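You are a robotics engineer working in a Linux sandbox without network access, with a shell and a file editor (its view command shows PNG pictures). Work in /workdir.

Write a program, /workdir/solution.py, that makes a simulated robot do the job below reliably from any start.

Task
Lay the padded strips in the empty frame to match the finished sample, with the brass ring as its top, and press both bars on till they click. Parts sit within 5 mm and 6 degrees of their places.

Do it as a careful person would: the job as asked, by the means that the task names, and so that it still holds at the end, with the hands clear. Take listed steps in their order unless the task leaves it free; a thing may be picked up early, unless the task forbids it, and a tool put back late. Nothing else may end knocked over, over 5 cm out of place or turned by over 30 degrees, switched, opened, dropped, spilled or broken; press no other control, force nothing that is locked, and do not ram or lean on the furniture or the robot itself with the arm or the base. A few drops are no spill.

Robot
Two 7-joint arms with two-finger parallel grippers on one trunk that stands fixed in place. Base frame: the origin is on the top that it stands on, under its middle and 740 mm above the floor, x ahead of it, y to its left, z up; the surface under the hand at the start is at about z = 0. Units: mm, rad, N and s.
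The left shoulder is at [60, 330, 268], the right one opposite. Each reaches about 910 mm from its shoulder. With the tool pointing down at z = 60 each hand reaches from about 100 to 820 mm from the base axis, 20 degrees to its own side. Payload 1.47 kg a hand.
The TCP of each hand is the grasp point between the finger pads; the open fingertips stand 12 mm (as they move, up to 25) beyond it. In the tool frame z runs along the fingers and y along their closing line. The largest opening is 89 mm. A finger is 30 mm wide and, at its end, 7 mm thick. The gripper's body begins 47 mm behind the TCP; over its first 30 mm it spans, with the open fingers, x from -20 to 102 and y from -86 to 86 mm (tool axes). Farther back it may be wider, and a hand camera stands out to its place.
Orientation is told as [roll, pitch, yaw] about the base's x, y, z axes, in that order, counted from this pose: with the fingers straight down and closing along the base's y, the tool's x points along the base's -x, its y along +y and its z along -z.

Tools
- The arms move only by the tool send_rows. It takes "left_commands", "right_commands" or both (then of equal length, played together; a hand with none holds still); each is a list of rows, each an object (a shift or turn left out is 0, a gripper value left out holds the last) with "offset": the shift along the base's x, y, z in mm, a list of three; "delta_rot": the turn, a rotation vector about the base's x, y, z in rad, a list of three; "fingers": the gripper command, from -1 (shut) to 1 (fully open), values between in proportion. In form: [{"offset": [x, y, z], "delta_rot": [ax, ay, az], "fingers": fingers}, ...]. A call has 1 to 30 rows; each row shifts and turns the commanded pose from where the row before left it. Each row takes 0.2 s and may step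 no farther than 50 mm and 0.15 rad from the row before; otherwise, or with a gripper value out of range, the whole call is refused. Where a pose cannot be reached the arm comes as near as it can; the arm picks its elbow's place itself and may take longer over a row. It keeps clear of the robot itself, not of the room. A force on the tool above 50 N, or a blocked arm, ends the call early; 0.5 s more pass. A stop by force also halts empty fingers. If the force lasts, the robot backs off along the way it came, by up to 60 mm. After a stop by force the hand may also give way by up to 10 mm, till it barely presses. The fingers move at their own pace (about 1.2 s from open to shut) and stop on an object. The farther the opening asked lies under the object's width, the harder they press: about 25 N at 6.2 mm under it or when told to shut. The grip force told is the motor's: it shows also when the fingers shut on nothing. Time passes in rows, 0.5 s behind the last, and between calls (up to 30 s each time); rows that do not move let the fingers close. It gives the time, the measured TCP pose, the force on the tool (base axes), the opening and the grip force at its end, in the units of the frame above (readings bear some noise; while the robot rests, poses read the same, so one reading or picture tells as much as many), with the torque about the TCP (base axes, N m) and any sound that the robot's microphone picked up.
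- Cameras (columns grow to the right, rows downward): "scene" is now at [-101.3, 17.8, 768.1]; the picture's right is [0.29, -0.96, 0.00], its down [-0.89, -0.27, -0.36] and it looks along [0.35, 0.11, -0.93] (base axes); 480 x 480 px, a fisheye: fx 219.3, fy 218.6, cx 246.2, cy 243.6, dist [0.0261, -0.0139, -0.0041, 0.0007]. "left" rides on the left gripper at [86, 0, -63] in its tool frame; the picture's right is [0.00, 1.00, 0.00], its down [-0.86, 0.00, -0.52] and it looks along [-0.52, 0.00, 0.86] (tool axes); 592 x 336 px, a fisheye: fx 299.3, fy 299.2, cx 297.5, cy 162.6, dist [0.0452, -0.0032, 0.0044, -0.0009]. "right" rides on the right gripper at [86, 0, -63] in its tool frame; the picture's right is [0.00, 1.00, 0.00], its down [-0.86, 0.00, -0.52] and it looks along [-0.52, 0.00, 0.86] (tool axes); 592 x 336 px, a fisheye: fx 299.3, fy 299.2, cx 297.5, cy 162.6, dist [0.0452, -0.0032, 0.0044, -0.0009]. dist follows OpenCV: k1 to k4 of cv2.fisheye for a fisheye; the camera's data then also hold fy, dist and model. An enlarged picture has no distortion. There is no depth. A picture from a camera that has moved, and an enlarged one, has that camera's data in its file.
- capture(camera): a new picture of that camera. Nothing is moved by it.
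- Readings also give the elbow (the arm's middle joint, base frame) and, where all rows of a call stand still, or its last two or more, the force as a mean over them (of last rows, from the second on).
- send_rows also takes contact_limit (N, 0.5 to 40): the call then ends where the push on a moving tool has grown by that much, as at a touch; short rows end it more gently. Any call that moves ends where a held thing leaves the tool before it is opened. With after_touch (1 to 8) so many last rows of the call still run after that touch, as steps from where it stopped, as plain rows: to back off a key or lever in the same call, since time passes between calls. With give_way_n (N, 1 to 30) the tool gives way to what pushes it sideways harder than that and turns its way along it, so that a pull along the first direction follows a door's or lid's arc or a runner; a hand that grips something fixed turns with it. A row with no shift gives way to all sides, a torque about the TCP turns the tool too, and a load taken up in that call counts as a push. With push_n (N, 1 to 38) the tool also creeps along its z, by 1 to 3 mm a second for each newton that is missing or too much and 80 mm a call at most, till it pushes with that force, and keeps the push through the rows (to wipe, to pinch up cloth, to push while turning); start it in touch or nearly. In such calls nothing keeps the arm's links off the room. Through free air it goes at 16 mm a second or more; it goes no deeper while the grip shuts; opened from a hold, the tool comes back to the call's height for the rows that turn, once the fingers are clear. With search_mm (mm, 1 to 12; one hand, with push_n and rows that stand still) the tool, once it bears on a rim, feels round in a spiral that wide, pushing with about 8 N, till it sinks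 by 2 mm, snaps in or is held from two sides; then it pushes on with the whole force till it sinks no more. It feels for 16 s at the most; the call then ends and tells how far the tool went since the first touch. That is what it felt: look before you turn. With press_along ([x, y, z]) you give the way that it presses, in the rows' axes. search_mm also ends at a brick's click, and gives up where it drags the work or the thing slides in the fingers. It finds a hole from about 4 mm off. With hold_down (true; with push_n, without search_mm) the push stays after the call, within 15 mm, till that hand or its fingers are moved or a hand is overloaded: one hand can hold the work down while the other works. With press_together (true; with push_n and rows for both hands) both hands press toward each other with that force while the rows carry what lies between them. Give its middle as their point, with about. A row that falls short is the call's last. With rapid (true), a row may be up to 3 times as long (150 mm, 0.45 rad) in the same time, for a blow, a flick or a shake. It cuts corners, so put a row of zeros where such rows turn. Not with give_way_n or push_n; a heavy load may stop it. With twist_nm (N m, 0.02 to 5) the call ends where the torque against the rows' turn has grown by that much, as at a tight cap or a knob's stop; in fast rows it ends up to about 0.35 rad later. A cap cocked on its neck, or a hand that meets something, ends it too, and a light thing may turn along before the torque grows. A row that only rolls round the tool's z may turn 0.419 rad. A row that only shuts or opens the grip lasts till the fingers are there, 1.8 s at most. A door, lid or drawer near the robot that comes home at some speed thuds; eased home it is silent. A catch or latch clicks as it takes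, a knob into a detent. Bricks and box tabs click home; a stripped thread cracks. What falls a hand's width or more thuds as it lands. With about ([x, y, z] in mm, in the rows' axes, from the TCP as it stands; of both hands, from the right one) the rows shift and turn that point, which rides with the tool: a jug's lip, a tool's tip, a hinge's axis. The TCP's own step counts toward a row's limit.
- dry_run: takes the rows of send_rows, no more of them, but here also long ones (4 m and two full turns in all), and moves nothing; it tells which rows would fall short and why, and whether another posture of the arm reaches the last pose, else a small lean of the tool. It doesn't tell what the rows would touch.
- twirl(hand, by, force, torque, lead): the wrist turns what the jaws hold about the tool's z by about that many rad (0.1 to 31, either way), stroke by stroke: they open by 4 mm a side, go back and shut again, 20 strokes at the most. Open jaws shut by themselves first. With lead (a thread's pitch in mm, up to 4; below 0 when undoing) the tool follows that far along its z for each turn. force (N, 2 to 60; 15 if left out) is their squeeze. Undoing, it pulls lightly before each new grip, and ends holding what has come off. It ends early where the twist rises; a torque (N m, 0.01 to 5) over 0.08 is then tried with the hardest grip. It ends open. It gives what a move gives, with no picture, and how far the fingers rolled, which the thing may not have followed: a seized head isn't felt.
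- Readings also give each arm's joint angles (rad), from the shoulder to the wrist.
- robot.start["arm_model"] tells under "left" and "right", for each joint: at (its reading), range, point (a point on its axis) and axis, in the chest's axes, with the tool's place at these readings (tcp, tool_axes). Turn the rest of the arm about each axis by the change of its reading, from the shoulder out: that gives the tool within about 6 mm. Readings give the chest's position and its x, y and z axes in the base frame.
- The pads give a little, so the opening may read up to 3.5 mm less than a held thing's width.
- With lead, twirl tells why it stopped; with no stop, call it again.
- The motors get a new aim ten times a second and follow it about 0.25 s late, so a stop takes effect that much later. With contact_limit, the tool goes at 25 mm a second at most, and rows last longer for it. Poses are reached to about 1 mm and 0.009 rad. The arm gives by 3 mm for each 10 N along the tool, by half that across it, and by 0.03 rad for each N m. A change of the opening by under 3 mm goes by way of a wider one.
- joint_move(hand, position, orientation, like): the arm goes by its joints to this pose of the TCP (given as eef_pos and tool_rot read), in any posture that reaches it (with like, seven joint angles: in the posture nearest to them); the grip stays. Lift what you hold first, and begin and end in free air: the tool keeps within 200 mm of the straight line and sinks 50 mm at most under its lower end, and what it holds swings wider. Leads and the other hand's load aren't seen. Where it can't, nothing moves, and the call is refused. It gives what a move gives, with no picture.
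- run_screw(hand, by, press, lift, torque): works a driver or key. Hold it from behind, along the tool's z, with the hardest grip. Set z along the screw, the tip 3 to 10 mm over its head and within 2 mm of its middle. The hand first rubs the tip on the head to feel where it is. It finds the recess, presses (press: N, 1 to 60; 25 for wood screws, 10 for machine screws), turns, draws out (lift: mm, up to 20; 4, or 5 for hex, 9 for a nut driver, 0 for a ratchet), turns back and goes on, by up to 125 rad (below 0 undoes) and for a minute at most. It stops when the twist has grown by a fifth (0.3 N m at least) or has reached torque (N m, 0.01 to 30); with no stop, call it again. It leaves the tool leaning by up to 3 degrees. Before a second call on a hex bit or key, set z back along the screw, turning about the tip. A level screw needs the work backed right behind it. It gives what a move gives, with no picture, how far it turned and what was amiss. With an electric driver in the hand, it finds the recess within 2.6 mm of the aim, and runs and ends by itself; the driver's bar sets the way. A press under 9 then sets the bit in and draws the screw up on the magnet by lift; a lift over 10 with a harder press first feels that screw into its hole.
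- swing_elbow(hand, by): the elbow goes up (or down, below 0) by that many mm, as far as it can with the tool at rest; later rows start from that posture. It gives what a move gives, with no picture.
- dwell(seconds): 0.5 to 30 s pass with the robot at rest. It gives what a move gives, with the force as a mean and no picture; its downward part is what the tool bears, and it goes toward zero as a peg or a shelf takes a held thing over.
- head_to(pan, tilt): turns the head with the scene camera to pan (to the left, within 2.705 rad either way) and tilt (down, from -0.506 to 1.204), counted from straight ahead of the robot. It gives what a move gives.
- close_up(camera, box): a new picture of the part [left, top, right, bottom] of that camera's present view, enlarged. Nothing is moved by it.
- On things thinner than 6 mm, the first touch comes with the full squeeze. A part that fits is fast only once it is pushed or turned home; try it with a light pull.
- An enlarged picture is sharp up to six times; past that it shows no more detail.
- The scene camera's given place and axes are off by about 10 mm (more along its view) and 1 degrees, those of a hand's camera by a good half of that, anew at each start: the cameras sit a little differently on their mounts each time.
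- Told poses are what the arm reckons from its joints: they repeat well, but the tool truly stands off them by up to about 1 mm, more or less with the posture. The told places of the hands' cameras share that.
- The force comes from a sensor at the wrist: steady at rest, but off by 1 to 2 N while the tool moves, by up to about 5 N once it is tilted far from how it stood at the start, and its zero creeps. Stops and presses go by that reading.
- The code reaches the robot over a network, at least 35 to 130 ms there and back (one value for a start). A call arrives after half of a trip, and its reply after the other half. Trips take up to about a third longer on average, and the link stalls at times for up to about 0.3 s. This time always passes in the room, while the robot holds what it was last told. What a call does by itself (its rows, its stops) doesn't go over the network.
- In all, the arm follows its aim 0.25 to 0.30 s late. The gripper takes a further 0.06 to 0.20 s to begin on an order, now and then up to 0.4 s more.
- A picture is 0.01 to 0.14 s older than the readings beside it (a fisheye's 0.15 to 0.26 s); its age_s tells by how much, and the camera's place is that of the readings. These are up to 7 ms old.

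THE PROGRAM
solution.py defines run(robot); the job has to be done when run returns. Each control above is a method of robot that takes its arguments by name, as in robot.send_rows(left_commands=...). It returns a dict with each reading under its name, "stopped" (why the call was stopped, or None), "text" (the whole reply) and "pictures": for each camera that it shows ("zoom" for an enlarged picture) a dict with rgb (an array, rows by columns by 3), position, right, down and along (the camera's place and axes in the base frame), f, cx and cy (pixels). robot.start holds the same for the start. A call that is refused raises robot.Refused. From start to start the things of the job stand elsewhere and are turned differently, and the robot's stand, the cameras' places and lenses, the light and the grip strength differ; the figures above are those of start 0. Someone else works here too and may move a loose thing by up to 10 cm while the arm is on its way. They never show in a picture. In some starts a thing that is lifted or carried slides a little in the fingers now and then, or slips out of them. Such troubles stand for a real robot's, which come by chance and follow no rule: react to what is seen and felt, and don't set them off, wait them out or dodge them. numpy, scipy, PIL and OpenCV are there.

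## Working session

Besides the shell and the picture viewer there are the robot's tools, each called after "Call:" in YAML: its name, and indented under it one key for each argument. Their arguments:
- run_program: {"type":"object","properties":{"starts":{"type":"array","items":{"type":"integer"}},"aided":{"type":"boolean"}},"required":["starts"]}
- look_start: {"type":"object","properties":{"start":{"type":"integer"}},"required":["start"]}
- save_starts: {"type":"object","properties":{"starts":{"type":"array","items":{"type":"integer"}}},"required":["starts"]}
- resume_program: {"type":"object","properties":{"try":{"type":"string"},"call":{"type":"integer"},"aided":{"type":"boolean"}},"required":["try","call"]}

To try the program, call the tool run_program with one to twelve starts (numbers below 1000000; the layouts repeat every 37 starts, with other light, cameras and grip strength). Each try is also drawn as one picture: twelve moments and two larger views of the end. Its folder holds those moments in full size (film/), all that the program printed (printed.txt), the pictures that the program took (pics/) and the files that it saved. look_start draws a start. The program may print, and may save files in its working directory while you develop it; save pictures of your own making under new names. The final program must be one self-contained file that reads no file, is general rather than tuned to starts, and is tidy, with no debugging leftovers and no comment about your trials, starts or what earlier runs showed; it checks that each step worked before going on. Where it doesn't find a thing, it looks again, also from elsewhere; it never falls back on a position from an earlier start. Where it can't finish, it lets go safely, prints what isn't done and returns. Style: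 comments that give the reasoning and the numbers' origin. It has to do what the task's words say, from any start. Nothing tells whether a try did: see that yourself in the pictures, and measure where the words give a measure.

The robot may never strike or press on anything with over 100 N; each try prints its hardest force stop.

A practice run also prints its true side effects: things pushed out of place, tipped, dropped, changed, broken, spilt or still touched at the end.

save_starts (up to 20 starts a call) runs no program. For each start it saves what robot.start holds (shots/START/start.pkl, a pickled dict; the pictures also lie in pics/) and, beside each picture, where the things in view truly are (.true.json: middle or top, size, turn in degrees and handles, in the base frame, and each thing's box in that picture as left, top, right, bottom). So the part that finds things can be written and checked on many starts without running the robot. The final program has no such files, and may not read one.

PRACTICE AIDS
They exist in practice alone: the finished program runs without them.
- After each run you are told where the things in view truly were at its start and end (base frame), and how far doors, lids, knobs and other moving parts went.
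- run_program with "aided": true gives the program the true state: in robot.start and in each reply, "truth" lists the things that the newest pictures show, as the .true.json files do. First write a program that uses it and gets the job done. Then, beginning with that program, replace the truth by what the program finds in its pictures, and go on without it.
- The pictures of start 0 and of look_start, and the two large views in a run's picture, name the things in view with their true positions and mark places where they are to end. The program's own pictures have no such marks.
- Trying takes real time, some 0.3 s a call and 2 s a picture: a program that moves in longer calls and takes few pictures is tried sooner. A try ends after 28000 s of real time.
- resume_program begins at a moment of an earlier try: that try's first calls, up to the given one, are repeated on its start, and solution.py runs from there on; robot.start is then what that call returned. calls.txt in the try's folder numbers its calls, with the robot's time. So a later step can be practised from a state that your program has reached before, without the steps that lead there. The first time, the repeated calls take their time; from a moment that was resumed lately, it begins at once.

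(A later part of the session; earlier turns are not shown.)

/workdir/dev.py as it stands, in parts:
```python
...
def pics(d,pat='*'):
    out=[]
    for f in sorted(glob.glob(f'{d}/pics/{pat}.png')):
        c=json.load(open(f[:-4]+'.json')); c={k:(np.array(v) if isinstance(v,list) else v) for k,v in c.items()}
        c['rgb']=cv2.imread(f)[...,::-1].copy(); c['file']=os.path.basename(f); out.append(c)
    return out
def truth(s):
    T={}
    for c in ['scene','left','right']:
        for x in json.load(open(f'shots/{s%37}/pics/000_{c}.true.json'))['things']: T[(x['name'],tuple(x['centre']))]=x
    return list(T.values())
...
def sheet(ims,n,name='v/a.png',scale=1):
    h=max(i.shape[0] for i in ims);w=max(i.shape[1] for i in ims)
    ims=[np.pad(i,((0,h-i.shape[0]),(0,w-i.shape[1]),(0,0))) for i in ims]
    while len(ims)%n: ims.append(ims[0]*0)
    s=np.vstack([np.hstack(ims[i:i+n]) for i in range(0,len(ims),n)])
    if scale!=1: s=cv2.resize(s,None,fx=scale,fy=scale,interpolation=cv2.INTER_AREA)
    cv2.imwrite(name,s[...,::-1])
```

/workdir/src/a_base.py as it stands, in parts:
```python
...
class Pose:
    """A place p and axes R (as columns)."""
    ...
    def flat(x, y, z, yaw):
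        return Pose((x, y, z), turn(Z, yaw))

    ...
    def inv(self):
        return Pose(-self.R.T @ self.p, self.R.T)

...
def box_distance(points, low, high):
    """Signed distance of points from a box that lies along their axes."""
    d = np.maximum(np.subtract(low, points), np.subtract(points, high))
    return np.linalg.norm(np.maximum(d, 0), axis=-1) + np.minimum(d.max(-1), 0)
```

```bash
cd /workdir; cat t_frame.py; cat dev.py; cat geo.py; cat t_arm.py; cat solution.py
```

```text
exec(open('src/a_base.py').read())
from dev import *
import sys
class View:
    def __init__(s,pic,mount=None):
        s.rgb=pic['rgb'].astype(np.float32); s.pic=pic
        U,_,Vt=np.linalg.svd(np.stack([pic['right'],pic['down'],pic['along']],1))
        s.told=Pose(pic['position'],U@Vt); s.pose=s.told if mount is None else s.told.nudged(mount)
        s.f=np.array([pic['f'],pic.get('fy',pic['f'])]); s.c=np.array([pic['cx'],pic['cy']]); s.dist=pic.get('dist')
        l=np.log(cv2.GaussianBlur(s.rgb,(0,0),0.8)+6); F=np.stack([l[...,0]-l[...,1],l[...,2]-l[...,1],l[...,1]],-1)
        f=F[::3,::3].reshape(-1,3); m=(f[:,1]<-0.2)&(f[:,1]>-0.5)&(f[:,0]>0.08)&(f[:,0]<0.35)&(f[:,2]>4.5)&(np.abs(f[:,0]+0.65*f[:,1])<0.06)
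        s.F=F-np.median(f[m],0)
    def project(s,P,pose=None):
        pose=pose or s.pose
        q=(P-pose.p)@pose.R
        if s.dist is None: return s.c+s.f*q[...,:2]/q[...,2:]
        r=np.hypot(q[...,0],q[...,1])+1e-9; th=np.arctan2(r,q[...,2]); t2=th*th;k=s.dist
        return s.c+s.f*q[...,:2]*(th*(1+t2*(k[0]+t2*(k[1]+t2*(k[2]+t2*k[3]))))/r)[...,None]
def samp(img,uv):
    uv=uv.astype(np.float32); return cv2.remap(img,uv[...,0],uv[...,1],cv2.INTER_LINEAR,borderMode=cv2.BORDER_REPLICATE)
def edges(v,like,uv,n,reach):
    t=np.arange(-reach-5,reach+5.01,0.5); tan=n[:,::-1]*[1,-1]
    at=uv[:,None]+t[None,:,None]*n[:,None]
    L=np.mean([samp(like,at+k*tan[:,None]) for k in(-2,0,2)],0); C=np.mean([samp(v.rgb,at+k*tan[:,None]) for k in(-2,-1,0,1,2)],0)
    w=8; cs=np.cumsum(np.pad(L,((0,0),(1,0))),1); i=np.arange(10,len(t)-10)
    step=((cs[:,i]-cs[:,i-w])-(cs[:,i+1+w]-cs[:,i+1]))/w
    best=(step*(1-0.3*(t[i]/reach)**2)).argmax(1); rows=np.arange(len(uv)); good=step[rows,best]; j=i[best]
    win=C[rows[:,None],j[:,None]+np.arange(-6,7)]
    g=np.linalg.norm(win[:,2:]-win[:,:-2],axis=-1); g=np.maximum(g-0.5*g.max(1,keepdims=True),0)+1e-6
    off=(g*np.arange(-5,6)).sum(1)/g.sum(1)*0.5
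    return t[j]+off,good
def brown(v):
    h=v.F[...,0]+0.65*v.F[...,1]
    return (1/(1+np.exp(-np.clip((h-0.06)/0.018-(v.F[...,2]+0.25)*3,-30,30)))*(h<0.33)).astype(np.float32)
def model(eye,g):
    zt,zf,hi,ho=g; P=[];N=[];K=[];S=[]
    for k in range(4):
        R=turn(Z,k*np.pi/2); e=R.T@eye
        t=np.arange(-88,88.1,4.)
        if k%2==1: t=t[(np.abs(np.abs(t)-82)>7)&(np.abs(t)>19)]
        def add(x,z,sg,kind):
            P.append(np.stack([0*t+x,t,0*t+z],-1)@R.T); N.append(np.tile(R@X*sg,(len(t),1))); K.append(0*t+kind);S.append(0*t+k)
        if e[0]<ho: add(ho,zt,1,0)
        if e[0]<hi: add(hi,zf,-1,1)
        else: add(hi,zt,-1,2)
    return np.vstack(P),np.vstack(N),np.concatenate(K),np.concatenate(S)
def collect(v,fr,g,reach):
    P,N,K,S=model(fr.inv()(v.pose.p),g)
    W=fr(P); uv=v.project(W); tan=unit(v.project(fr(P+np.cross(Z,N)))-uv); n=tan[:,::-1]*[1,-1]; n*=np.sign(((v.project(fr(P+N))-uv)*n).sum(1))[:,None]
    H,Wd=v.rgb.shape[:2]; ok=(uv>4).all(1)&(uv[:,0]<Wd-4)&(uv[:,1]<H-4)&((uv[:,1]<205)|(np.abs(uv[:,0]-296)<85))
    d,good=edges(v,v.like,uv[ok],n[ok],reach); m=good>0.35
    return dict(P=P[ok][m],N=N[ok][m],K=K[ok][m],S=S[ok][m],n=n[ok][m],uv=(uv[ok]+d[:,None]*n[ok])[m])
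G=[14,6,96.5,112.5]
res=[];ims=[]
for s in range(12):
    t=[t for t in truth(s) if 'frame' in t['name']][0]; a=np.radians(t['yaw']); c=np.array(t['centre'])-turn(Z,a)@[0,15.5,0]
    V=[View(p) for p in pics(f'runs/011_start{s}')[-5:]]
    for v in V: v.like=brown(v)
    x=np.r_[np.zeros(6),c[0],c[1],a,6,96.5,112.5]
    for reach in(14,10,6,3,2):
        fr=Pose.flat(x[6],x[7],0,x[8]); g=[14,x[9],x[10],x[11]]
        for v in V: v.pose=v.told.nudged(x[:6])
        M=[collect(v,fr,g,reach) for v in V]
        def f(y):
            fr=Pose.flat(y[6],y[7],0,y[8]); out=[]
            for v,m in zip(V,M):
                P=m['P']+m['N']*np.where(m['K']==0,y[11]-g[3],g[2]-y[10])[:,None]+Z*((m['K']==1)*(y[9]-g[1]))[:,None]
                out.append(((v.project(fr(P),v.told.nudged(y[:6]))-m['uv'])*m['n']).sum(1))
            return np.r_[np.concatenate(out),y[:3]/6*0.3,y[3:6]/0.01*0.3,(y[9:]-G[1:])*(10 if reach>5 else 0.01)]
        r=least_squares(f,x,loss='soft_l1' if reach>3 else 'cauchy',f_scale=0.4,x_scale=[1,1,1,.003,.003,.003,1,1,.01,1,1,1]); x=r.x
    print(s,np.round(x[:3],1),np.round(x[3:6],4),np.round(x[6:8]-c[:2],1),np.round(np.degrees(x[8]-a),1),np.round(x[9:],2),len(r.fun),np.round(np.percentile(np.abs(r.fun),[50,90]),2))
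    if s in(1,2):
        for v,m in list(zip(V,M))[:4]:
            im=v.rgb.astype(np.uint8).copy()
            for u in m['uv']: cv2.circle(im,(int(round(u[0])),int(round(u[1]))),1,(0,255,0),-1)
            ims.append(im)
sheet(ims,2)
import json,glob,os,cv2,numpy as np,pickle
def pics(d,pat='*'):
    out=[]
    for f in sorted(glob.glob(f'{d}/pics/{pat}.png')):
        c=json.load(open(f[:-4]+'.json')); c={k:(np.array(v) if isinstance(v,list) else v) for k,v in c.items()}
        c['rgb']=cv2.imread(f)[...,::-1].copy(); c['file']=os.path.basename(f); out.append(c)
    return out
def truth(s):
    T={}
    for c in ['scene','left','right']:
        for x in json.load(open(f'shots/{s%37}/pics/000_{c}.true.json'))['things']: T[(x['name'],tuple(x['centre']))]=x
    return list(T.values())
COL={32:'yellow',52:None,72:None}
def colour_of(t):
    L=int(t['size'][0]); n=t['name']
    if 'square' in n: return 'red'
    if 'frame' in n: return None
    short={32:'yellow',52:'green',72:'cream',92:'orange',112:'pink',132:'blue',152:'white',172:'teal'}
    long={52:'yellow',72:'green',92:'cream',112:'orange',132:'pink',152:'blue',172:'white',192:'teal'}
    return short[L] if 'short' in n else long[L]
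def sheet(ims,n,name='v/a.png',scale=1):
    h=max(i.shape[0] for i in ims);w=max(i.shape[1] for i in ims)
    ims=[np.pad(i,((0,h-i.shape[0]),(0,w-i.shape[1]),(0,0))) for i in ims]
    while len(ims)%n: ims.append(ims[0]*0)
    s=np.vstack([np.hstack(ims[i:i+n]) for i in range(0,len(ims),n)])
    if scale!=1: s=cv2.resize(s,None,fx=scale,fy=scale,interpolation=cv2.INTER_AREA)
    cv2.imwrite(name,s[...,::-1])
import numpy as np, cv2
def project(cam,P):
    P=np.asarray(P,float)-np.asarray(cam['position'],float)
    x=P@np.asarray(cam['right']);y=P@np.asarray(cam['down']);z=P@np.asarray(cam['along'])
    fy=cam.get('fy',cam['f'])
    if cam.get('model')=='fisheye':
        r=np.hypot(x,y)+1e-9; th=np.arctan2(r,z); k=cam['dist']; t2=th*th
        td=th*(1+t2*(k[0]+t2*(k[1]+t2*(k[2]+t2*k[3]))))
        return np.stack([cam['cx']+cam['f']*td*x/r,cam['cy']+fy*td*y/r],-1)
    return np.stack([cam['cx']+cam['f']*x/z,cam['cy']+fy*y/z],-1)
def ortho(cam,x0,x1,y0,y1,z,res):
    xs=np.arange(x1,x0,-res);ys=np.arange(y1,y0,-res)
    X,Y=np.meshgrid(xs,ys,indexing='ij')
    uv=project(cam,np.stack([X,Y,np.full_like(X,z)],-1)).astype(np.float32)
    return cv2.remap(cam['rgb'],uv[...,0],uv[...,1],cv2.INTER_CUBIC)
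import cv2,numpy as np,pickle
from geo import *
from xp import *
st=pickle.load(open('shots/16/start.pkl','rb'))
L=[r for r in pickle.load(open('runs/010_start16/log.pkl','rb')) if 'q' in r]
# link, from, to, radius  (zero posture, relative to the shoulder; y>0 inward)
LINKS=[(0,(0,0,-268),(0,0,-60),50),(1,(0,0,0),(0,10,0),55),(2,(0,75,0),(0,60,100),52),(2,(0,60,100),(0,0,170),50),
 (3,(0,0,170),(52,0,293),52),(4,(52,-70,293),(-15,-55,390),48),(4,(-15,-55,390),(-25,0,460),46),(5,(-25,0,460),(-25,-10,635),45),(5,(-25,-10,635),(-25,-50,635),45),
 (6,(-25,0,635),(-101,0,635),45),(6,(-101,0,635),(-101,0,740),42)]
def spheres(k,q,side):
    Rs=[np.eye(3)];ts=[np.zeros(3)]
    P0=k.fk(np.zeros(7))[2];A0=k.fk(np.zeros(7))[3]
    R=np.eye(3);t=np.zeros(3)
    for i in range(7):
        Ri=rotm(A0[i],q[i]); t=t+R@(P0[i]-Ri@P0[i]); R=R@Ri; Rs.append(R);ts.append(t)
    out=[]
    for l,a,b,r in LINKS:
        for f in np.linspace(0,1,4):
            p=(np.array(a)*(1-f)+np.array(b)*f)*[1,side,1]+P0[0]
            out.append((Rs[l]@p+ts[l],r))
    p,Rt,_,_=k.fk(q)
    for c,r in [((0,0,-75),35),((0,0,-110),40),((90,0,-68),18),((60,0,-100),8),((-38,0,-90),20),((0,70,-55),16),((0,-70,-55),16)]:
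        out.append((p+Rt@np.array(c,float),r))
    return out
ims=[]
for i in [2,3,4,8,9]:
    r=L[i]; name,c=list(r['pictures'].items())[0]; im=c['rgb'][...,::-1].copy()
    im=cv2.resize(im,None,fx=1.3,fy=1.3)
    S=[]
    for h,side in(('right',1),('left',-1)): S+=spheres(Kin(st,h),r['q'][h],side)
    S+=[(np.array([0,0,20.]),40),(np.array([0,0,90.]),30),(np.array([40,0,110.]),20),(np.array([-60,0,110.]),20)]+[(np.array([-12.,0,z]),16) for z in range(150,700,80)]
    for p,rad in S:
        d=np.linalg.norm(p-c['position'])
        if d<150: continue
        v=(p-c['position'])/d; a=np.cross(v,[0.1,0.2,1]);a/=np.linalg.norm(a);b=np.cross(v,a)
        th=np.linspace(0,6.3,24)[:,None]
        uv=project(c,p+rad*(np.cos(th)*a+np.sin(th)*b))*1.3
        cv2.polylines(im,[uv.astype(np.int32)],True,(0,0,255),1)
    ims.append(im)
a=np.hstack([ims[0],ims[3]]); b=np.hstack([ims[1],ims[4]]); b=np.pad(b,((0,0),(0,a.shape[1]-b.shape[1]),(0,0)))
cv2.imwrite('v/a.png',np.vstack([a,b]))
import numpy as np, pickle, time
from scipy.spatial.transform import Rotation as Rot
class X:
    def __init__(s,robot): s.robot=robot; s.r=robot.start; s.log=[]
    def show(s,hand,tag=''):
        r=s.r
        extra=[l for l in r['text'].split('\n') if not (l.startswith(('left_','right_','chest','head','time')) or 'joints allow' in l)]
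        print(tag,r.get('time'),hand,r[hand+'_eef_pos'],r[hand+'_tool_rot'],'F',r[hand+'_ft_force'],'w',r[hand+'_gripper_width'],r[hand+'_grip_force'],'q',r[hand+'_joint angles'],extra,r['stopped'])
    def go(s,hand,pos,rpy,f=None,step=40,**kw):
        r=s.r
        p=np.array(r[hand+'_eef_pos']);R=Rot.from_euler('xyz',r[hand+'_tool_rot'])
        d=np.array(pos)-p; rv=(Rot.from_euler('xyz',rpy)*R.inv()).as_rotvec()
        n=int(max(np.linalg.norm(d)/step,np.linalg.norm(rv)/0.13,1))+1
        rows=[dict(offset=(d/n).tolist(),delta_rot=(rv/n).tolist()) for i in range(n)]
        if f is not None: rows[0]['fingers']=f
        s.r=s.robot.send_rows(**{hand+'_commands':rows},**kw); s.show(hand); s.log.append(s.r)
    def grip(s,hand,f):
        s.r=s.robot.send_rows(**{hand+'_commands':[dict(fingers=f)]}); s.show(hand,'grip'); s.log.append(s.r)
    def cap(s,h,box=None):
        r=s.robot.capture(camera=h) if box is None else s.robot.close_up(camera=h,box=box)
        s.log.append(r)
    def save(s): pickle.dump(s.log,open('log.pkl','wb'))

DOWN=np.diag([-1.,1.,-1.])
def rotm(axis,a):
    x,y,z=axis; K=np.array([[0,-z,y],[z,0,-x],[-y,x,0]])
    return np.eye(3)+np.sin(a)*K+(1-np.cos(a))*K@K
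class Kin:
    def __init__(s,start,hand):
        m=start['arm_model'][hand]; c=np.array(start['chest position'])
        s.q0=np.array(m['at']); s.lim=np.array(m['range'])
        s.pt=np.array(m['point'])+c; s.ax=np.array(m['axis']); s.ax/=np.linalg.norm(s.ax,axis=1)[:,None]
        s.tcp=np.array(m['tcp'])+c; s.R=np.array(m['tool_axes']).T; s.sg=np.sign(s.ax[0][2])
    def fk(s,q):
        R=np.eye(3);t=np.zeros(3);P=[];A=[]
        for i in range(7):
            P.append(R@s.pt[i]+t);A.append(R@s.ax[i])
            Ri=rotm(s.ax[i],q[i]-s.q0[i]); t=t+R@(s.pt[i]-Ri@s.pt[i]); R=R@Ri
        return R@s.tcp+t,R@s.R,np.array(P),np.array(A)
    def ik(s,pos,rpy):
        Rt=Rot.from_euler('xyz',rpy).as_matrix()@DOWN
        w=np.array(pos)-Rt[:,2]*150
        az=np.arctan2(w[1]-s.pt[0][1],w[0]-s.pt[0][0])
        psi=(rpy[2]-az)%(2*np.pi)
        q=np.array([s.sg*az,0.2,0,1.9,0,1.0,s.sg*(np.pi-psi)])
        for it in range(60):
            p,R,P,A=s.fk(q)
            e=np.r_[(pos-p)/300,Rot.from_matrix(Rt@R.T).as_rotvec()]
            if np.abs(e).max()<1e-4: return q
            J=np.vstack([np.cross(A,p-P).T/300,A.T]); J[:,2]=0
            d=J.T@np.linalg.solve(J@J.T+1e-3*np.eye(6),e); q=q+d*min(1,0.4/np.abs(d).max())
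        return None
def jm(x,hand,pos,rpy):
    q=Kin(x.robot.start,hand).ik(np.array(pos,float),rpy)
    t=time.time()
    try: x.r=x.robot.joint_move(hand=hand,position=list(map(float,pos)),orientation=list(map(float,rpy)),like=q.tolist())
    except x.robot.Refused as e: print('REFUSED',pos,rpy,q,e); return
    x.log.append(x.r)
    x.show(hand,'jm %s %.1fs'%(np.round(q,2),time.time()-t))
def jq(x,hand,q):
    k=Kin(x.robot.start,hand); q=np.array(q,float)
    p,R,_,_=k.fk(q); rpy=Rot.from_matrix(R@DOWN).as_euler('xyz')
    t=time.time()
    try: x.r=x.robot.joint_move(hand=hand,position=p.tolist(),orientation=rpy.tolist(),like=q.tolist())
    except x.robot.Refused as e: print('REFUSED',p,rpy,q,e); return
    x.log.append(x.r)
    x.show(hand,'jq %s %.1fs'%(np.round(q,2),time.time()-t))
def run(robot):
    x=X(robot); x.show=lambda h,t='': print(t,[l for l in x.r['text'].split('\n') if 'leant' in l or 'stop' in l]) if ('leant' in x.r['text'] or x.r['stopped']) else None
    fr=[t for t in robot.start['truth'] if 'frame' in t['name']][0]
    def snap(h,box=None):
        x.cap(h,box)
    for h in ('right','left'): jq(x,h,[0.8,-0.1,0,0.6,0,0.5,0])
    x.r=robot.head_to(pan=0.0,tilt=1.1)
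    robot.dwell(seconds=0.5)
    snap('scene')
    from_y=fr['centre'][1]
    snap('scene',[60,140,260,340]); snap('scene',[146,100,346,300]); snap('scene',[232,140,432,340])
    c=x.log[-4]['pictures']['scene']
    P=np.array([640,from_y,140.])-c['position']; X_,Y_,Z_=P@c['right'],P@c['down'],P@c['along']; r=np.hypot(X_,Y_); th=np.arctan2(r,Z_)
    u,v=c['cx']+c['f']*th*X_/r,c['cy']+c['f']*th*Y_/r
    snap('scene',[int(u-45),int(v-45),int(u+45),int(v+45)])
    h='left' if from_y>0 else 'right'
    cx,cy=fr['centre'][:2]
    az=np.arctan2(cy-(330 if h=='left' else -330),cx-60)
    for k,(psi,z) in enumerate([(0.5,220),(1.6,140),(2.8,200),(4.0,140),(5.3,200)]):
        yaw=az+psi
        d=np.array([np.cos(yaw),np.sin(yaw)])
        p=np.array([cx,cy])+d*(86-(z+50)*0.42)
        jm(x,h,[p[0],p[1],z],[0,0,(yaw+np.pi)%(2*np.pi)-np.pi])
        robot.dwell(seconds=0.5)
        snap(h)
    for r in x.log:
        r.pop('text',None)
    x.save()
```

View /workdir/start0/pics/000_scene.png

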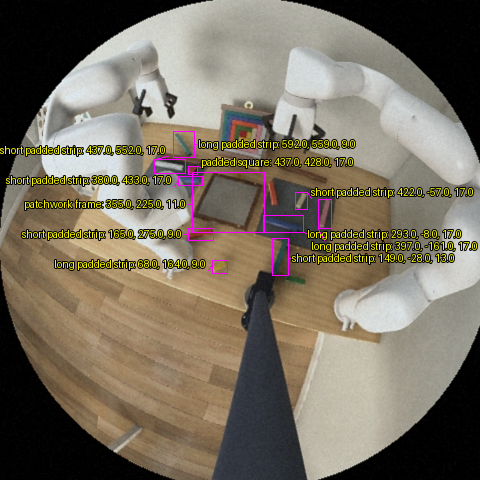

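```bash
cd /workdir; ls runs/011_start0/pics | head -40; python3 -c "
from dev import *
ims=[]
for s in (0,4,7):
    P=pics(f'runs/011_start{s}')
    ims+= [p['rgb'] for p in P if 'scene' in p['file'] or 'zoom' in p['file']][-5:-1]
sheet(ims,4)
"; python3 -c "
from dev import *
for t in truth(0): print(t)
"
```

```text
000_left.json
000_left.png
000_right.json
000_right.png
000_scene.json
000_scene.png
006_scene.json
006_scene.png
007_zoom.json
007_zoom.png
008_zoom.json
008_zoom.png
009_zoom.json
009_zoom.png
010_zoom.json
010_zoom.png
013_left.json
013_left.png
017_left.json
017_left.png
020_left.json
020_left.png
024_left.json
024_left.png
027_left.json
027_left.png
{'name': 'patchwork frame', 'centre': [355.0, 225.0, 11.0], 'size': [225.0, 256.0, 22.0], 'yaw': -91.0, 'tilt': 0, 'foot_top_z': [0.0, 22.0], 'box': [336, -66, 542, 136]}
{'name': 'long padded strip', 'centre': [592.0, 559.0, 9.0], 'size': [192.0, 20.0, 18.0], 'yaw': -131.0, 'tilt': 0, 'foot_top_z': [0.0, 18.0], 'box': [530, 154, 565, 215]}
{'name': 'short padded strip', 'centre': [260.0, 447.0, 17.0], 'size': [32.0, 20.0, 18.0], 'yaw': 169.0, 'tilt': 0, 'foot_top_z': [8.0, 26.0], 'box': [552, -12, 582, 22]}
{'name': 'short padded strip', 'centre': [293.0, 633.0, 17.0], 'size': [112.0, 20.0, 18.0], 'yaw': -11.0, 'tilt': 0, 'foot_top_z': [8.0, 26.0], 'box': [595, 0, 652, 87]}
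{'name': 'short padded strip', 'centre': [165.0, 275.0, 9.0], 'size': [92.0, 20.0, 18.0], 'yaw': 121.0, 'tilt': 0, 'foot_top_z': [0.0, 18.0], 'box': [434, -124, 523, -53]}
{'name': 'long padded strip', 'centre': [167.0, 506.0, 9.0], 'size': [172.0, 20.0, 18.0], 'yaw': -94.0, 'tilt': 0, 'foot_top_z': [0.0, 18.0], 'box': [548, -75, 630, -13]}
{'name': 'short padded strip', 'centre': [195.0, 377.0, 12.0], 'size': [52.0, 20.0, 18.0], 'yaw': -145.0, 'tilt': 7, 'foot_top_z': [0.0, 24.0], 'box': [518, -75, 556, -24]}
{'name': 'short padded strip', 'centre': [380.0, 433.0, 17.0], 'size': [132.0, 20.0, 18.0], 'yaw': 99.0, 'tilt': 0, 'foot_top_z': [8.0, 26.0], 'box': [508, 59, 578, 97]}
{'name': 'long padded strip', 'centre': [298.0, 553.0, 17.0], 'size': [92.0, 20.0, 18.0], 'yaw': -39.0, 'tilt': 0, 'foot_top_z': [8.0, 26.0], 'box': [572, 5, 628, 74]}
{'name': 'short padded strip', 'centre': [437.0, 552.0, 17.0], 'size': [152.0, 20.0, 18.0], 'yaw': -90.0, 'tilt': 0, 'foot_top_z': [8.0, 26.0], 'box': [548, 106, 606, 126]}
{'name': 'padded square', 'centre': [437.0, 428.0, 17.0], 'size': [32.0, 32.0, 18.0], 'yaw': -90.0, 'tilt': 0, 'foot_top_z': [8.0, 26.0], 'box': [521, 100, 546, 124]}
{'name': 'short padded strip', 'centre': [149.0, -28.0, 13.0], 'size': [172.0, 20.0, 18.0], 'yaw': -5.0, 'tilt': 3, 'foot_top_z': [0.0, 27.0], 'box': [204, -188, 255, -54]}
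{'name': 'long padded strip', 'centre': [68.0, 164.0, 9.0], 'size': [52.0, 20.0, 18.0], 'yaw': 141.0, 'tilt': 0, 'foot_top_z': [0.0, 18.0], 'box': [370, -193, 430, -150]}
{'name': 'long padded strip', 'centre': [293.0, -8.0, 17.0], 'size': [152.0, 20.0, 18.0], 'yaw': -90.0, 'tilt': 0, 'foot_top_z': [8.0, 26.0], 'box': [187, -20, 317, 2]}
{'name': 'short padded strip', 'centre': [422.0, -57.0, 17.0], 'size': [72.0, 20.0, 18.0], 'yaw': -13.0, 'tilt': 0, 'foot_top_z': [8.0, 26.0], 'box': [209, 62, 231, 117]}
{'name': 'long padded strip', 'centre': [397.0, -161.0, 17.0], 'size': [132.0, 20.0, 18.0], 'yaw': -4.0, 'tilt': 0, 'foot_top_z': [8.0, 26.0], 'box': [127, 26, 167, 123]}
```

View /workdir/v/a.png

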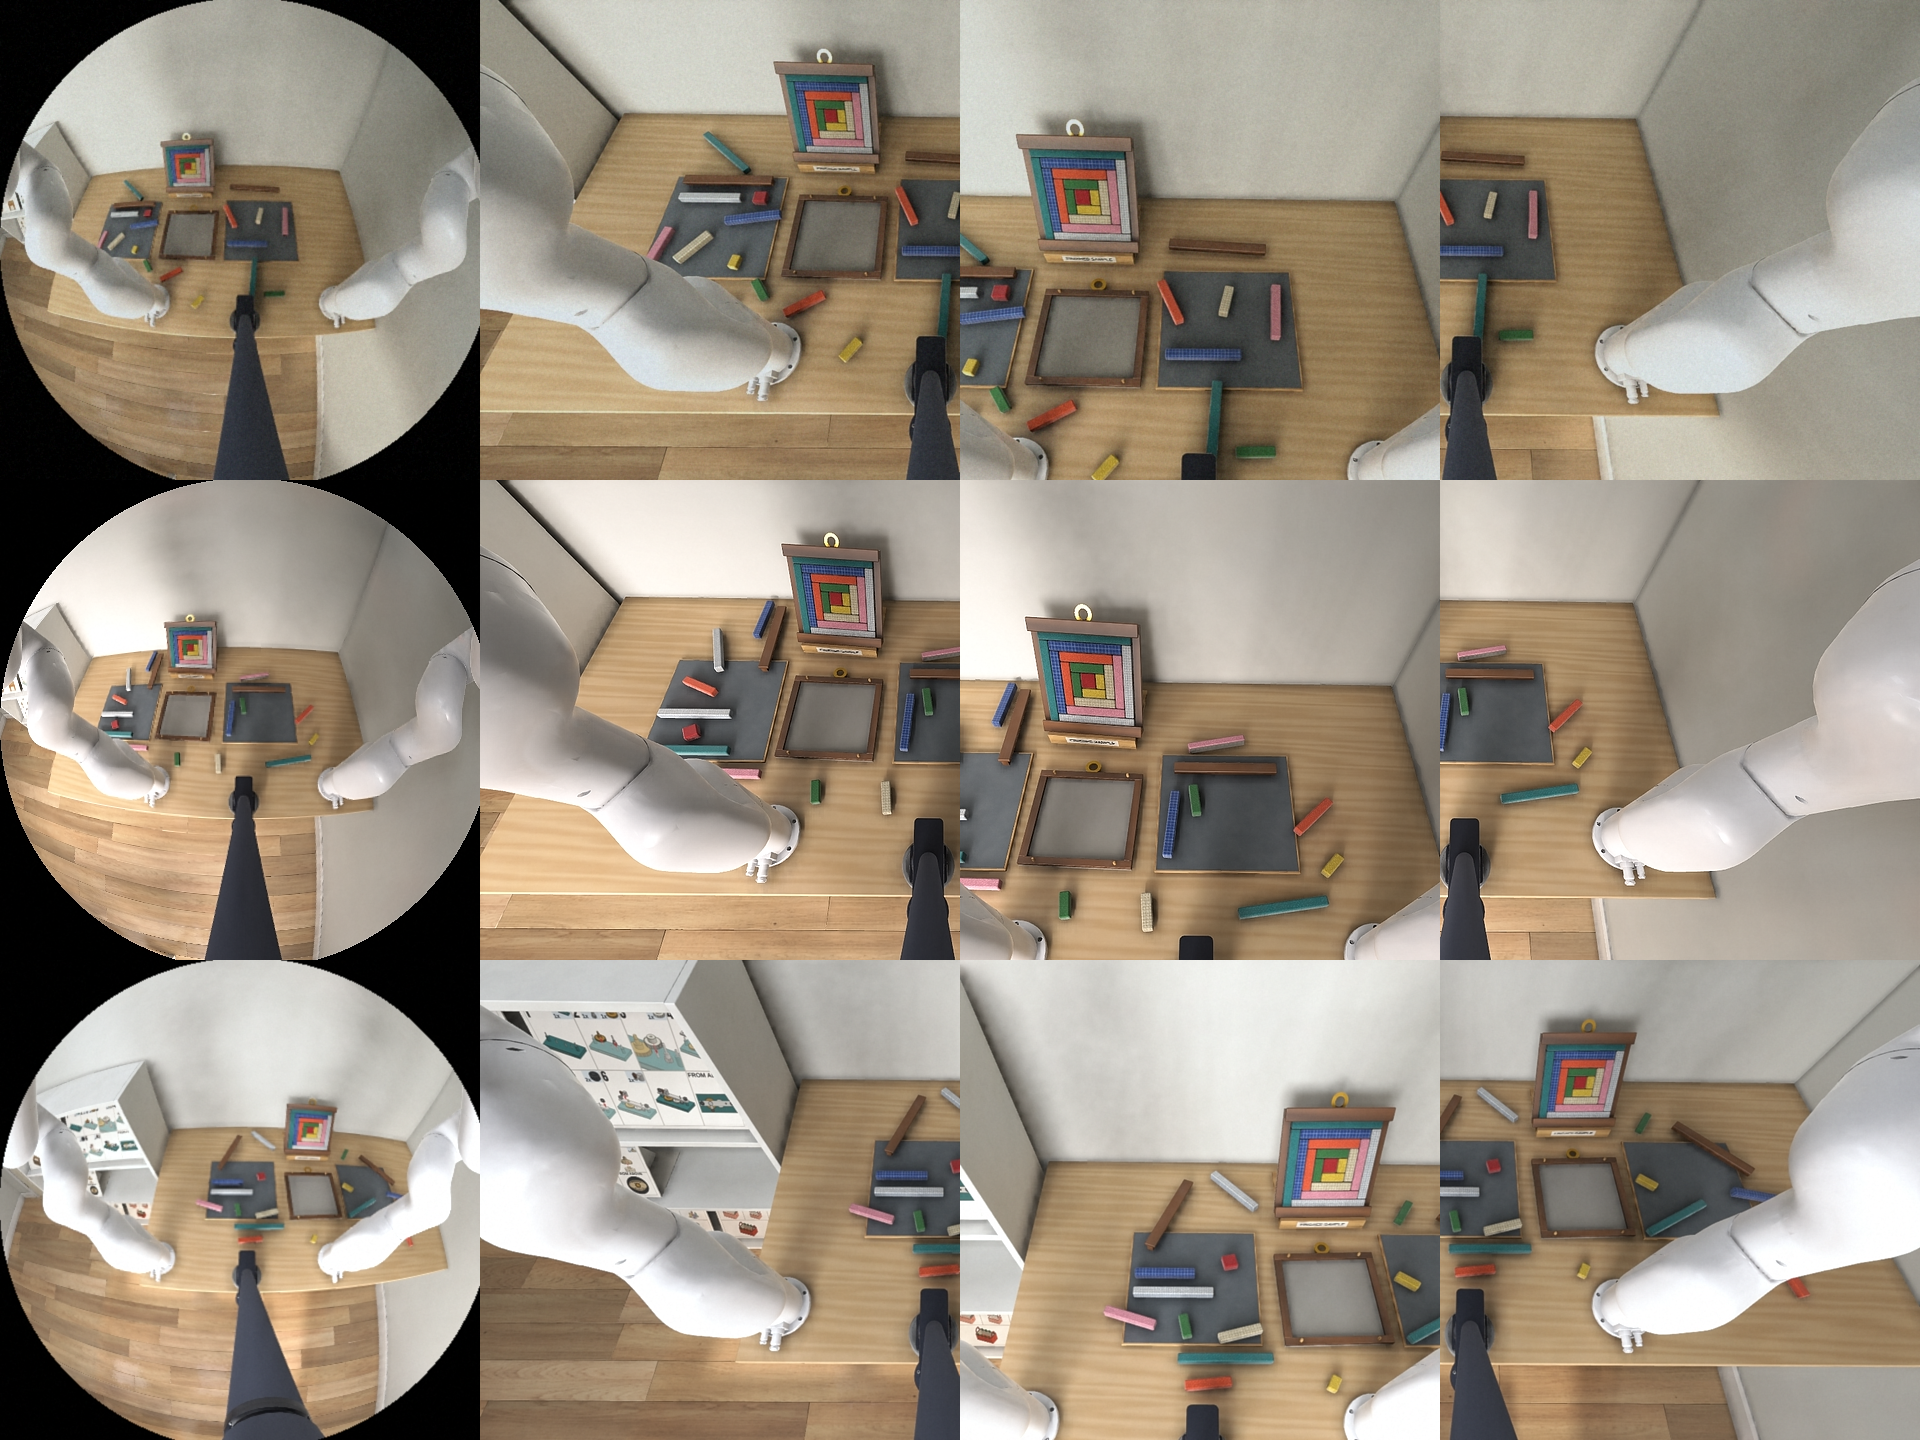

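```bash
cd /workdir; ls runs/008_start0/pics runs/005_start4/pics runs/007_start0/pics runs/010_start16/pics | grep png | tr '\n' ' '; python3 -c "
from dev import *
ims=[p['rgb'] for p in pics('runs/008_start0')[3:]][:6]+[p['rgb'] for p in pics('runs/005_start4')[3:]][:3]
print([i.shape for i in ims])
ims=[i if i.shape[0]<400 else cv2.resize(i,(336,336)) for i in ims]
sheet(ims,3)
"
cat > /tmp/near.py <<'E'
exec(open('src/a_base.py').read())
from dev import *
import pickle
out=[]
for s in range(37):
    T=[t for t in truth(s) if 'frame' not in t['name']]
    for t in T:
        P=Pose.flat(*t['centre'],np.radians(t['yaw']))
        pts=P(np.array([[x,y,0] for x in(-15,0,15) for y in(-10,10)]))
        best=99
        for u in T:
            if u is t: continue
            Q=Pose.flat(*u['centre'],np.radians(u['yaw']));h=np.array(u['size'])/2; h[2]=99
            best=min(best,box_distance(Q.inv()(pts),-h,h).min())
        if best<14 or t['foot_top_z'][1]>31 or t['tilt']>12: out.append((s,t['size'][0],round(best,1),t['centre'],t['tilt'],t['foot_top_z']))
for o in out: print(o)
st=pickle.load(open('shots/0/start.pkl','rb')); print(st['arm_model']['left']['range'],st['arm_model']['right']['range'],st.keys())
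E
python3 /tmp/near.py 2>&1 || (cp /tmp/near.py t_near.py; python3 t_near.py)
```

```text
000_left.png 000_right.png 000_scene.png 002_right.png 003_zoom.png 005_right.png 006_zoom.png 011_right.png 012_zoom.png 019_right.png 020_zoom.png 000_left.png 000_right.png 000_scene.png 003_left.png 007_left.png 008_zoom.png 010_left.png 011_zoom.png 015_left.png 017_left.png 018_zoom.png 020_left.png 024_left.png 025_zoom.png 027_left.png 028_zoom.png 032_left.png 000_left.png 000_right.png 000_scene.png 045_left.png 048_left.png 050_left.png 052_left.png 053_zoom.png 000_left.png 000_right.png 000_scene.png 005_scene.png 006_zoom.png 010_right.png 011_scene.png 013_right.png 015_right.png 018_right.png 019_zoom.png 023_left.png 024_scene.png [(336, 592, 3), (336, 592, 3), (336, 592, 3), (336, 592, 3), (592, 592, 3), (336, 592, 3), (592, 592, 3), (336, 592, 3)]
(2, 92.0, 99, [452.0, -44.0, 10.0], 90, [0.0, 20.0])
(2, 132.0, np.float64(32.8), [433.0, 273.0, 15.0], 19, [-1.0, 30.0])
(2, 172.0, np.float64(98.5), [226.0, -424.0, 17.0], 5, [0.0, 33.0])
(3, 112.0, np.float64(70.6), [208.0, 661.0, 16.0], 9, [0.0, 33.0])
(3, 32.0, np.float64(21.1), [306.0, 712.0, 13.0], 18, [0.0, 26.0])
(4, 132.0, 99, [540.0, -42.0, 10.0], 90, [0.0, 20.0])
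(8, 32.0, np.float64(33.0), [281.0, 267.0, 10.0], 90, [0.0, 20.0])
(8, 172.0, np.float64(94.8), [216.0, -81.0, 16.0], 20, [-1.0, 32.0])
(8, 52.0, 99, [481.0, 5.0, 10.0], 90, [0.0, 20.0])
(8, 72.0, np.float64(40.0), [404.0, -334.0, 10.0], 90, [0.0, 20.0])
(10, 172.0, 99, [217.0, -409.0, 16.0], 16, [0.0, 33.0])
(11, 52.0, np.float64(84.4), [240.0, -342.0, 10.0], 90, [0.0, 20.0])
(13, 52.0, np.float64(87.0), [274.0, -718.0, 15.0], 14, [-1.0, 30.0])
(14, 52.0, np.float64(37.0), [255.0, 360.0, 10.0], 90, [0.0, 20.0])
(16, 132.0, 99, [212.0, -121.0, 16.0], 8, [0.0, 32.0])
(17, 92.0, 99, [437.0, -45.0, 10.0], 90, [0.0, 20.0])
(20, 32.0, np.float64(52.4), [207.0, 292.0, 13.0], 15, [-1.0, 27.0])
(22, 152.0, 99, [360.0, -604.0, 17.0], 6, [0.0, 34.0])
(23, 172.0, np.float64(41.3), [307.0, 685.0, 17.0], 5, [0.0, 34.0])
(23, 152.0, np.float64(94.4), [522.0, 568.0, 14.0], 17, [-1.0, 30.0])
(23, 72.0, 99, [539.0, -115.0, 10.0], 90, [0.0, 20.0])
(26, 32.0, np.float64(90.4), [513.0, 281.0, 16.0], 25, [-1.0, 32.0])
(26, 152.0, 99, [530.0, -158.0, 15.0], 13, [0.0, 30.0])
(30, 92.0, np.float64(12.5), [396.0, 143.0, 17.0], 0, [8.0, 26.0])
(30, 152.0, 99, [511.0, 319.0, 17.0], 6, [0.0, 34.0])
(31, 132.0, np.float64(30.7), [333.0, 689.0, 10.0], 90, [0.0, 20.0])
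(35, 52.0, 99, [563.0, -443.0, 10.0], 90, [0.0, 20.0])
(36, 112.0, np.float64(28.7), [294.0, 676.0, 16.0], 7, [0.0, 32.0])
[[-3.05433, 3.05433], [-2.02458, 2.05949], [-3.05433, 3.05433], [-0.05236, 3.15905], [-3.05433, 3.05433], [-1.65806, 3.10669], [-3.05433, 3.05433]] [[-3.05433, 3.05433], [-2.02458, 2.05949], [-3.05433, 3.05433], [-0.05236, 3.15905], [-3.05433, 3.05433], [-1.65806, 3.10669], [-3.05433, 3.05433]] dict_keys(['stopped', 'text', 'time', 'left_eef_pos', 'left_tool_rot', 'left_ft_force', 'left_wrist_torque', 'left_gripper_width', 'left_grip_force', 'left_joint angles', 'left_elbow', 'right_eef_pos', 'right_tool_rot', 'right_ft_force', 'right_wrist_torque', 'right_gripper_width', 'right_grip_force', 'right_joint angles', 'right_elbow', 'chest position', 'chest axes', 'head pan, tilt', 'pictures', 'arm_model'])
```

View /workdir/v/a.png

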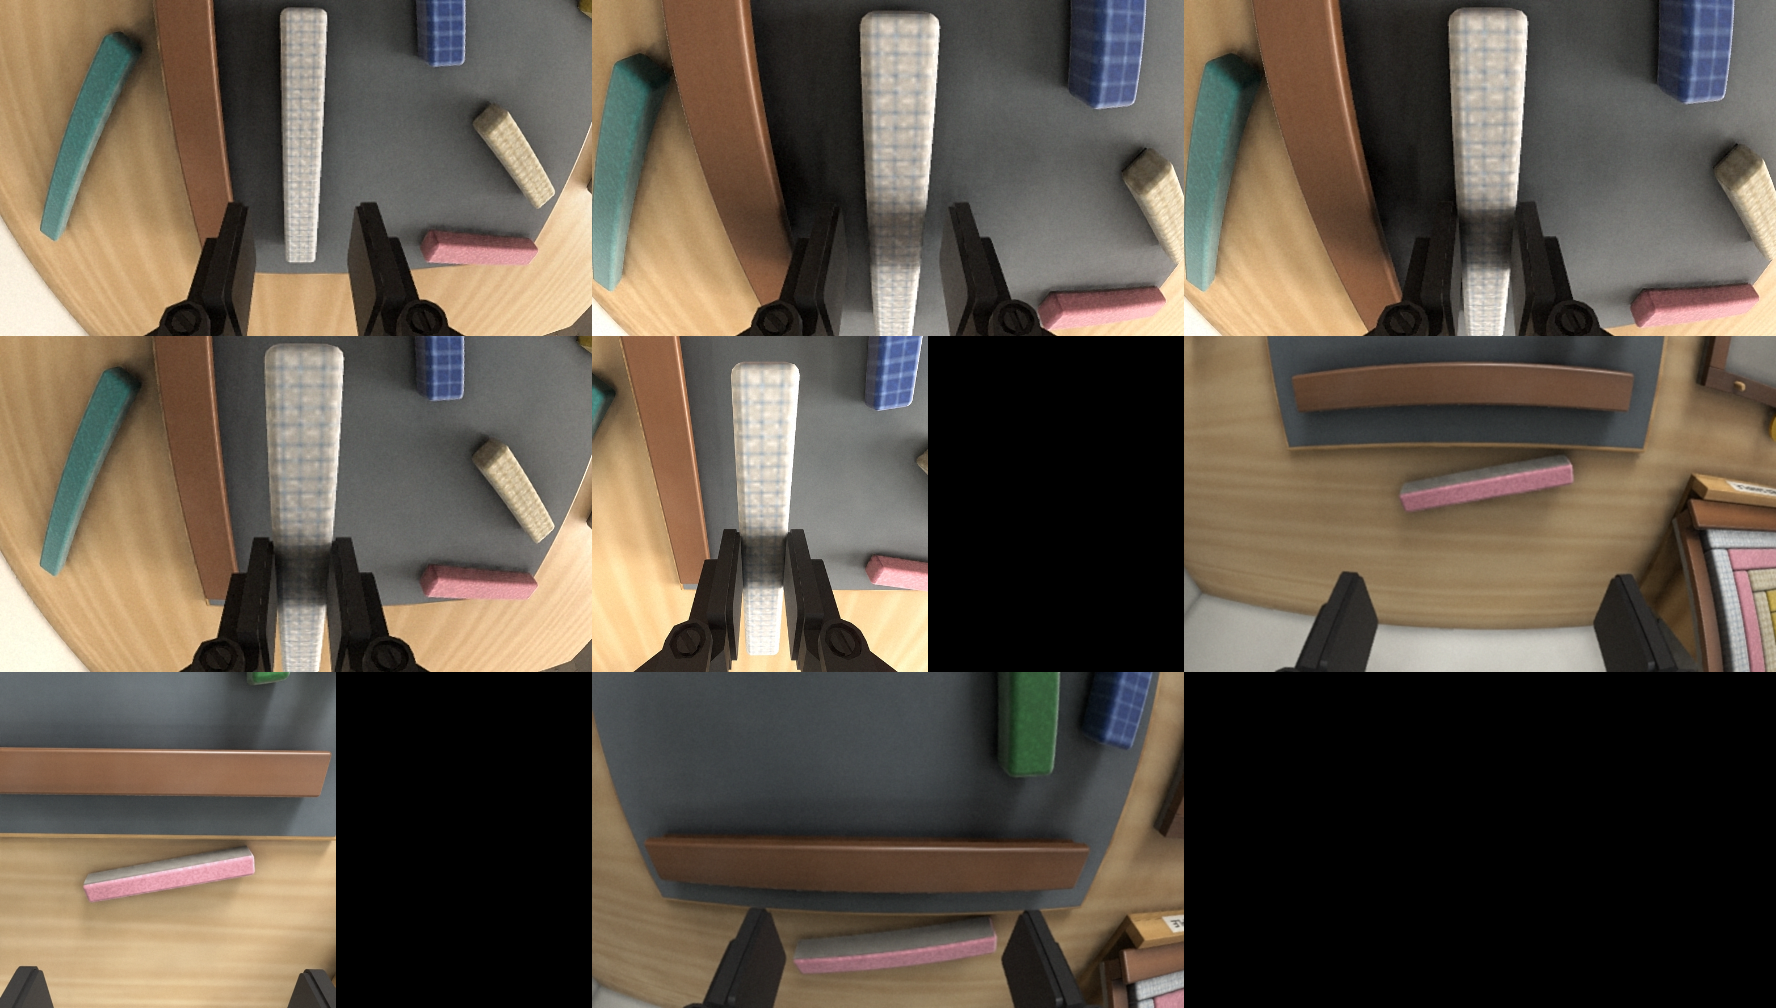

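```bash
cd /workdir; cat > t_keys.py <<'E'
import pickle
L=pickle.load(open('runs/011_start0/log.pkl','rb'))
for r in L[:12]: print([k for k in r.keys()][:30], list(r.get('pictures',{}).keys()))
r=[r for r in L if r.get('pictures')][1]; p=list(r['pictures'].values())[0]; print({k:v for k,v in p.items() if k!='rgb'})
r=[r for r in L if r.get('pictures')][-1]; p=list(r['pictures'].values())[0]; print({k:v for k,v in p.items() if k!='rgb'})
st=pickle.load(open('shots/0/start.pkl','rb')); print(st['arm_model']['left'])
E
python3 t_keys.py; python3 -c "
from dev import *
ims=[p['rgb'] for p in pics('runs/007_start0')[3:]]
ims=[i if i.shape[0]<400 else cv2.resize(i,(336,336)) for i in ims]
ims+=[cv2.resize(pics(f'runs/011_start{s}','*zoom')[-1]['rgb'],(336,336)) for s in (0,3,7,9)]
sheet(ims,3)
"
```

```text
['stopped', 'time', 'left_eef_pos', 'left_tool_rot', 'left_ft_force', 'left_wrist_torque', 'left_gripper_width', 'left_grip_force', 'left_joint angles', 'left_elbow', 'right_eef_pos', 'right_tool_rot', 'right_ft_force', 'right_wrist_torque', 'right_gripper_width', 'right_grip_force', 'right_joint angles', 'right_elbow', 'chest position', 'chest axes', 'head pan, tilt', 'truth', 'pictures'] []
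['stopped', 'time', 'left_eef_pos', 'left_tool_rot', 'left_ft_force', 'left_wrist_torque', 'left_gripper_width', 'left_grip_force', 'left_joint angles', 'left_elbow', 'right_eef_pos', 'right_tool_rot', 'right_ft_force', 'right_wrist_torque', 'right_gripper_width', 'right_grip_force', 'right_joint angles', 'right_elbow', 'chest position', 'chest axes', 'head pan, tilt', 'truth', 'pictures'] []
['stopped', 'taken', 'truth', 'pictures'] ['scene']
['stopped', '1.63 times; it has an f, cx and cy of its own', 'truth', 'pictures'] ['zoom']
['stopped', '1.90 times; it has an f, cx and cy of its own', 'truth', 'pictures'] ['zoom']
['stopped', '1.63 times; it has an f, cx and cy of its own', 'truth', 'pictures'] ['zoom']
['stopped', '4.09 times; it has an f, cx and cy of its own', 'truth', 'pictures'] ['zoom']
['stopped', 'time', 'left_eef_pos', 'left_tool_rot', 'left_ft_force', 'left_wrist_torque', 'left_gripper_width', 'left_grip_force', 'left_joint angles', 'left_elbow', 'right_eef_pos', 'right_tool_rot', 'right_ft_force', 'right_wrist_torque', 'right_gripper_width', 'right_grip_force', 'right_joint angles', 'right_elbow', 'chest position', 'chest axes', 'head pan, tilt', 'truth', 'pictures'] []
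['stopped', 'taken', 'truth', 'pictures'] ['left']
['stopped', 'time', 'left_eef_pos', 'left_tool_rot', 'left_ft_force', 'left_wrist_torque', 'left_gripper_width', 'left_grip_force', 'left_joint angles', 'left_elbow', 'right_eef_pos', 'right_tool_rot', 'right_ft_force', 'right_wrist_torque', 'right_gripper_width', 'right_grip_force', 'right_joint angles', 'right_elbow', 'chest position', 'chest axes', 'head pan, tilt', 'truth', 'pictures'] []
['stopped', 'taken', 'truth', 'pictures'] ['left']
['stopped', 'time', 'left_eef_pos', 'left_tool_rot', 'left_ft_force', 'left_wrist_torque', 'left_gripper_width', 'left_grip_force', 'left_joint angles', 'left_elbow', 'right_eef_pos', 'right_tool_rot', 'right_ft_force', 'right_wrist_torque', 'right_gripper_width', 'right_grip_force', 'right_joint angles', 'right_elbow', 'chest position', 'chest axes', 'head pan, tilt', 'truth', 'pictures'] []
{'position': array([-90. ,   0. , 774.7]), 'right': array([ 2.e-04, -1.e+00,  0.e+00]), 'down': array([-8.91e-01, -2.00e-04, -4.54e-01]), 'along': array([ 4.54e-01,  1.00e-04, -8.91e-01]), 'f': 357.6, 'cx': 452.2, 'cy': 250.6, 'age_s': 0.247}
{'position': array([329.4, 327.1, 262.8]), 'right': array([0.9701, 0.2427, 0.0032]), 'down': array([ 0.2059, -0.8298,  0.5187]), 'along': array([ 0.1286, -0.5025, -0.8549]), 'f': 299.3, 'cx': 297.5, 'cy': 162.6, 'fy': 299.2, 'dist': array([ 0.0452, -0.0032,  0.0044, -0.0009]), 'model': 'fisheye', 'age_s': 0.224}
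{'at': [-0.90862, -0.23841, 0.42865, 1.99805, 0.10053, 1.36031, 2.62881], 'range': [[-3.05433, 3.05433], [-2.02458, 2.05949], [-3.05433, 3.05433], [-0.05236, 3.15905], [-3.05433, 3.05433], [-1.65806, 3.10669], [-3.05433, 3.05433]], 'point': [[60.0, 330.0, 0.0], [60.0, 330.0, 0.0], [17.5, 275.4, 284.8], [63.2, 298.6, 296.0], [373.1, 463.7, 300.5], [373.1, 463.7, 300.5], [439.5, 501.0, 203.7]], 'axis': [[0.0, 0.0, -1.0], [-0.7886, 0.6149, 0.0], [0.1452, 0.1862, -0.9717], [-0.4689, 0.8778, 0.0981], [-0.8531, -0.4789, 0.2071], [-0.4895, 0.872, 0.0], [-0.0017, -0.0009, 1.0]], 'slides': [False, False, False, False, False, False, False], 'tcp': [439.8, 501.1, 53.9], 'tool_axes': [[-1.0, 0.0013, -0.0017], [0.0013, 1.0, 0.0009], [0.0017, 0.0009, -1.0]]}
```

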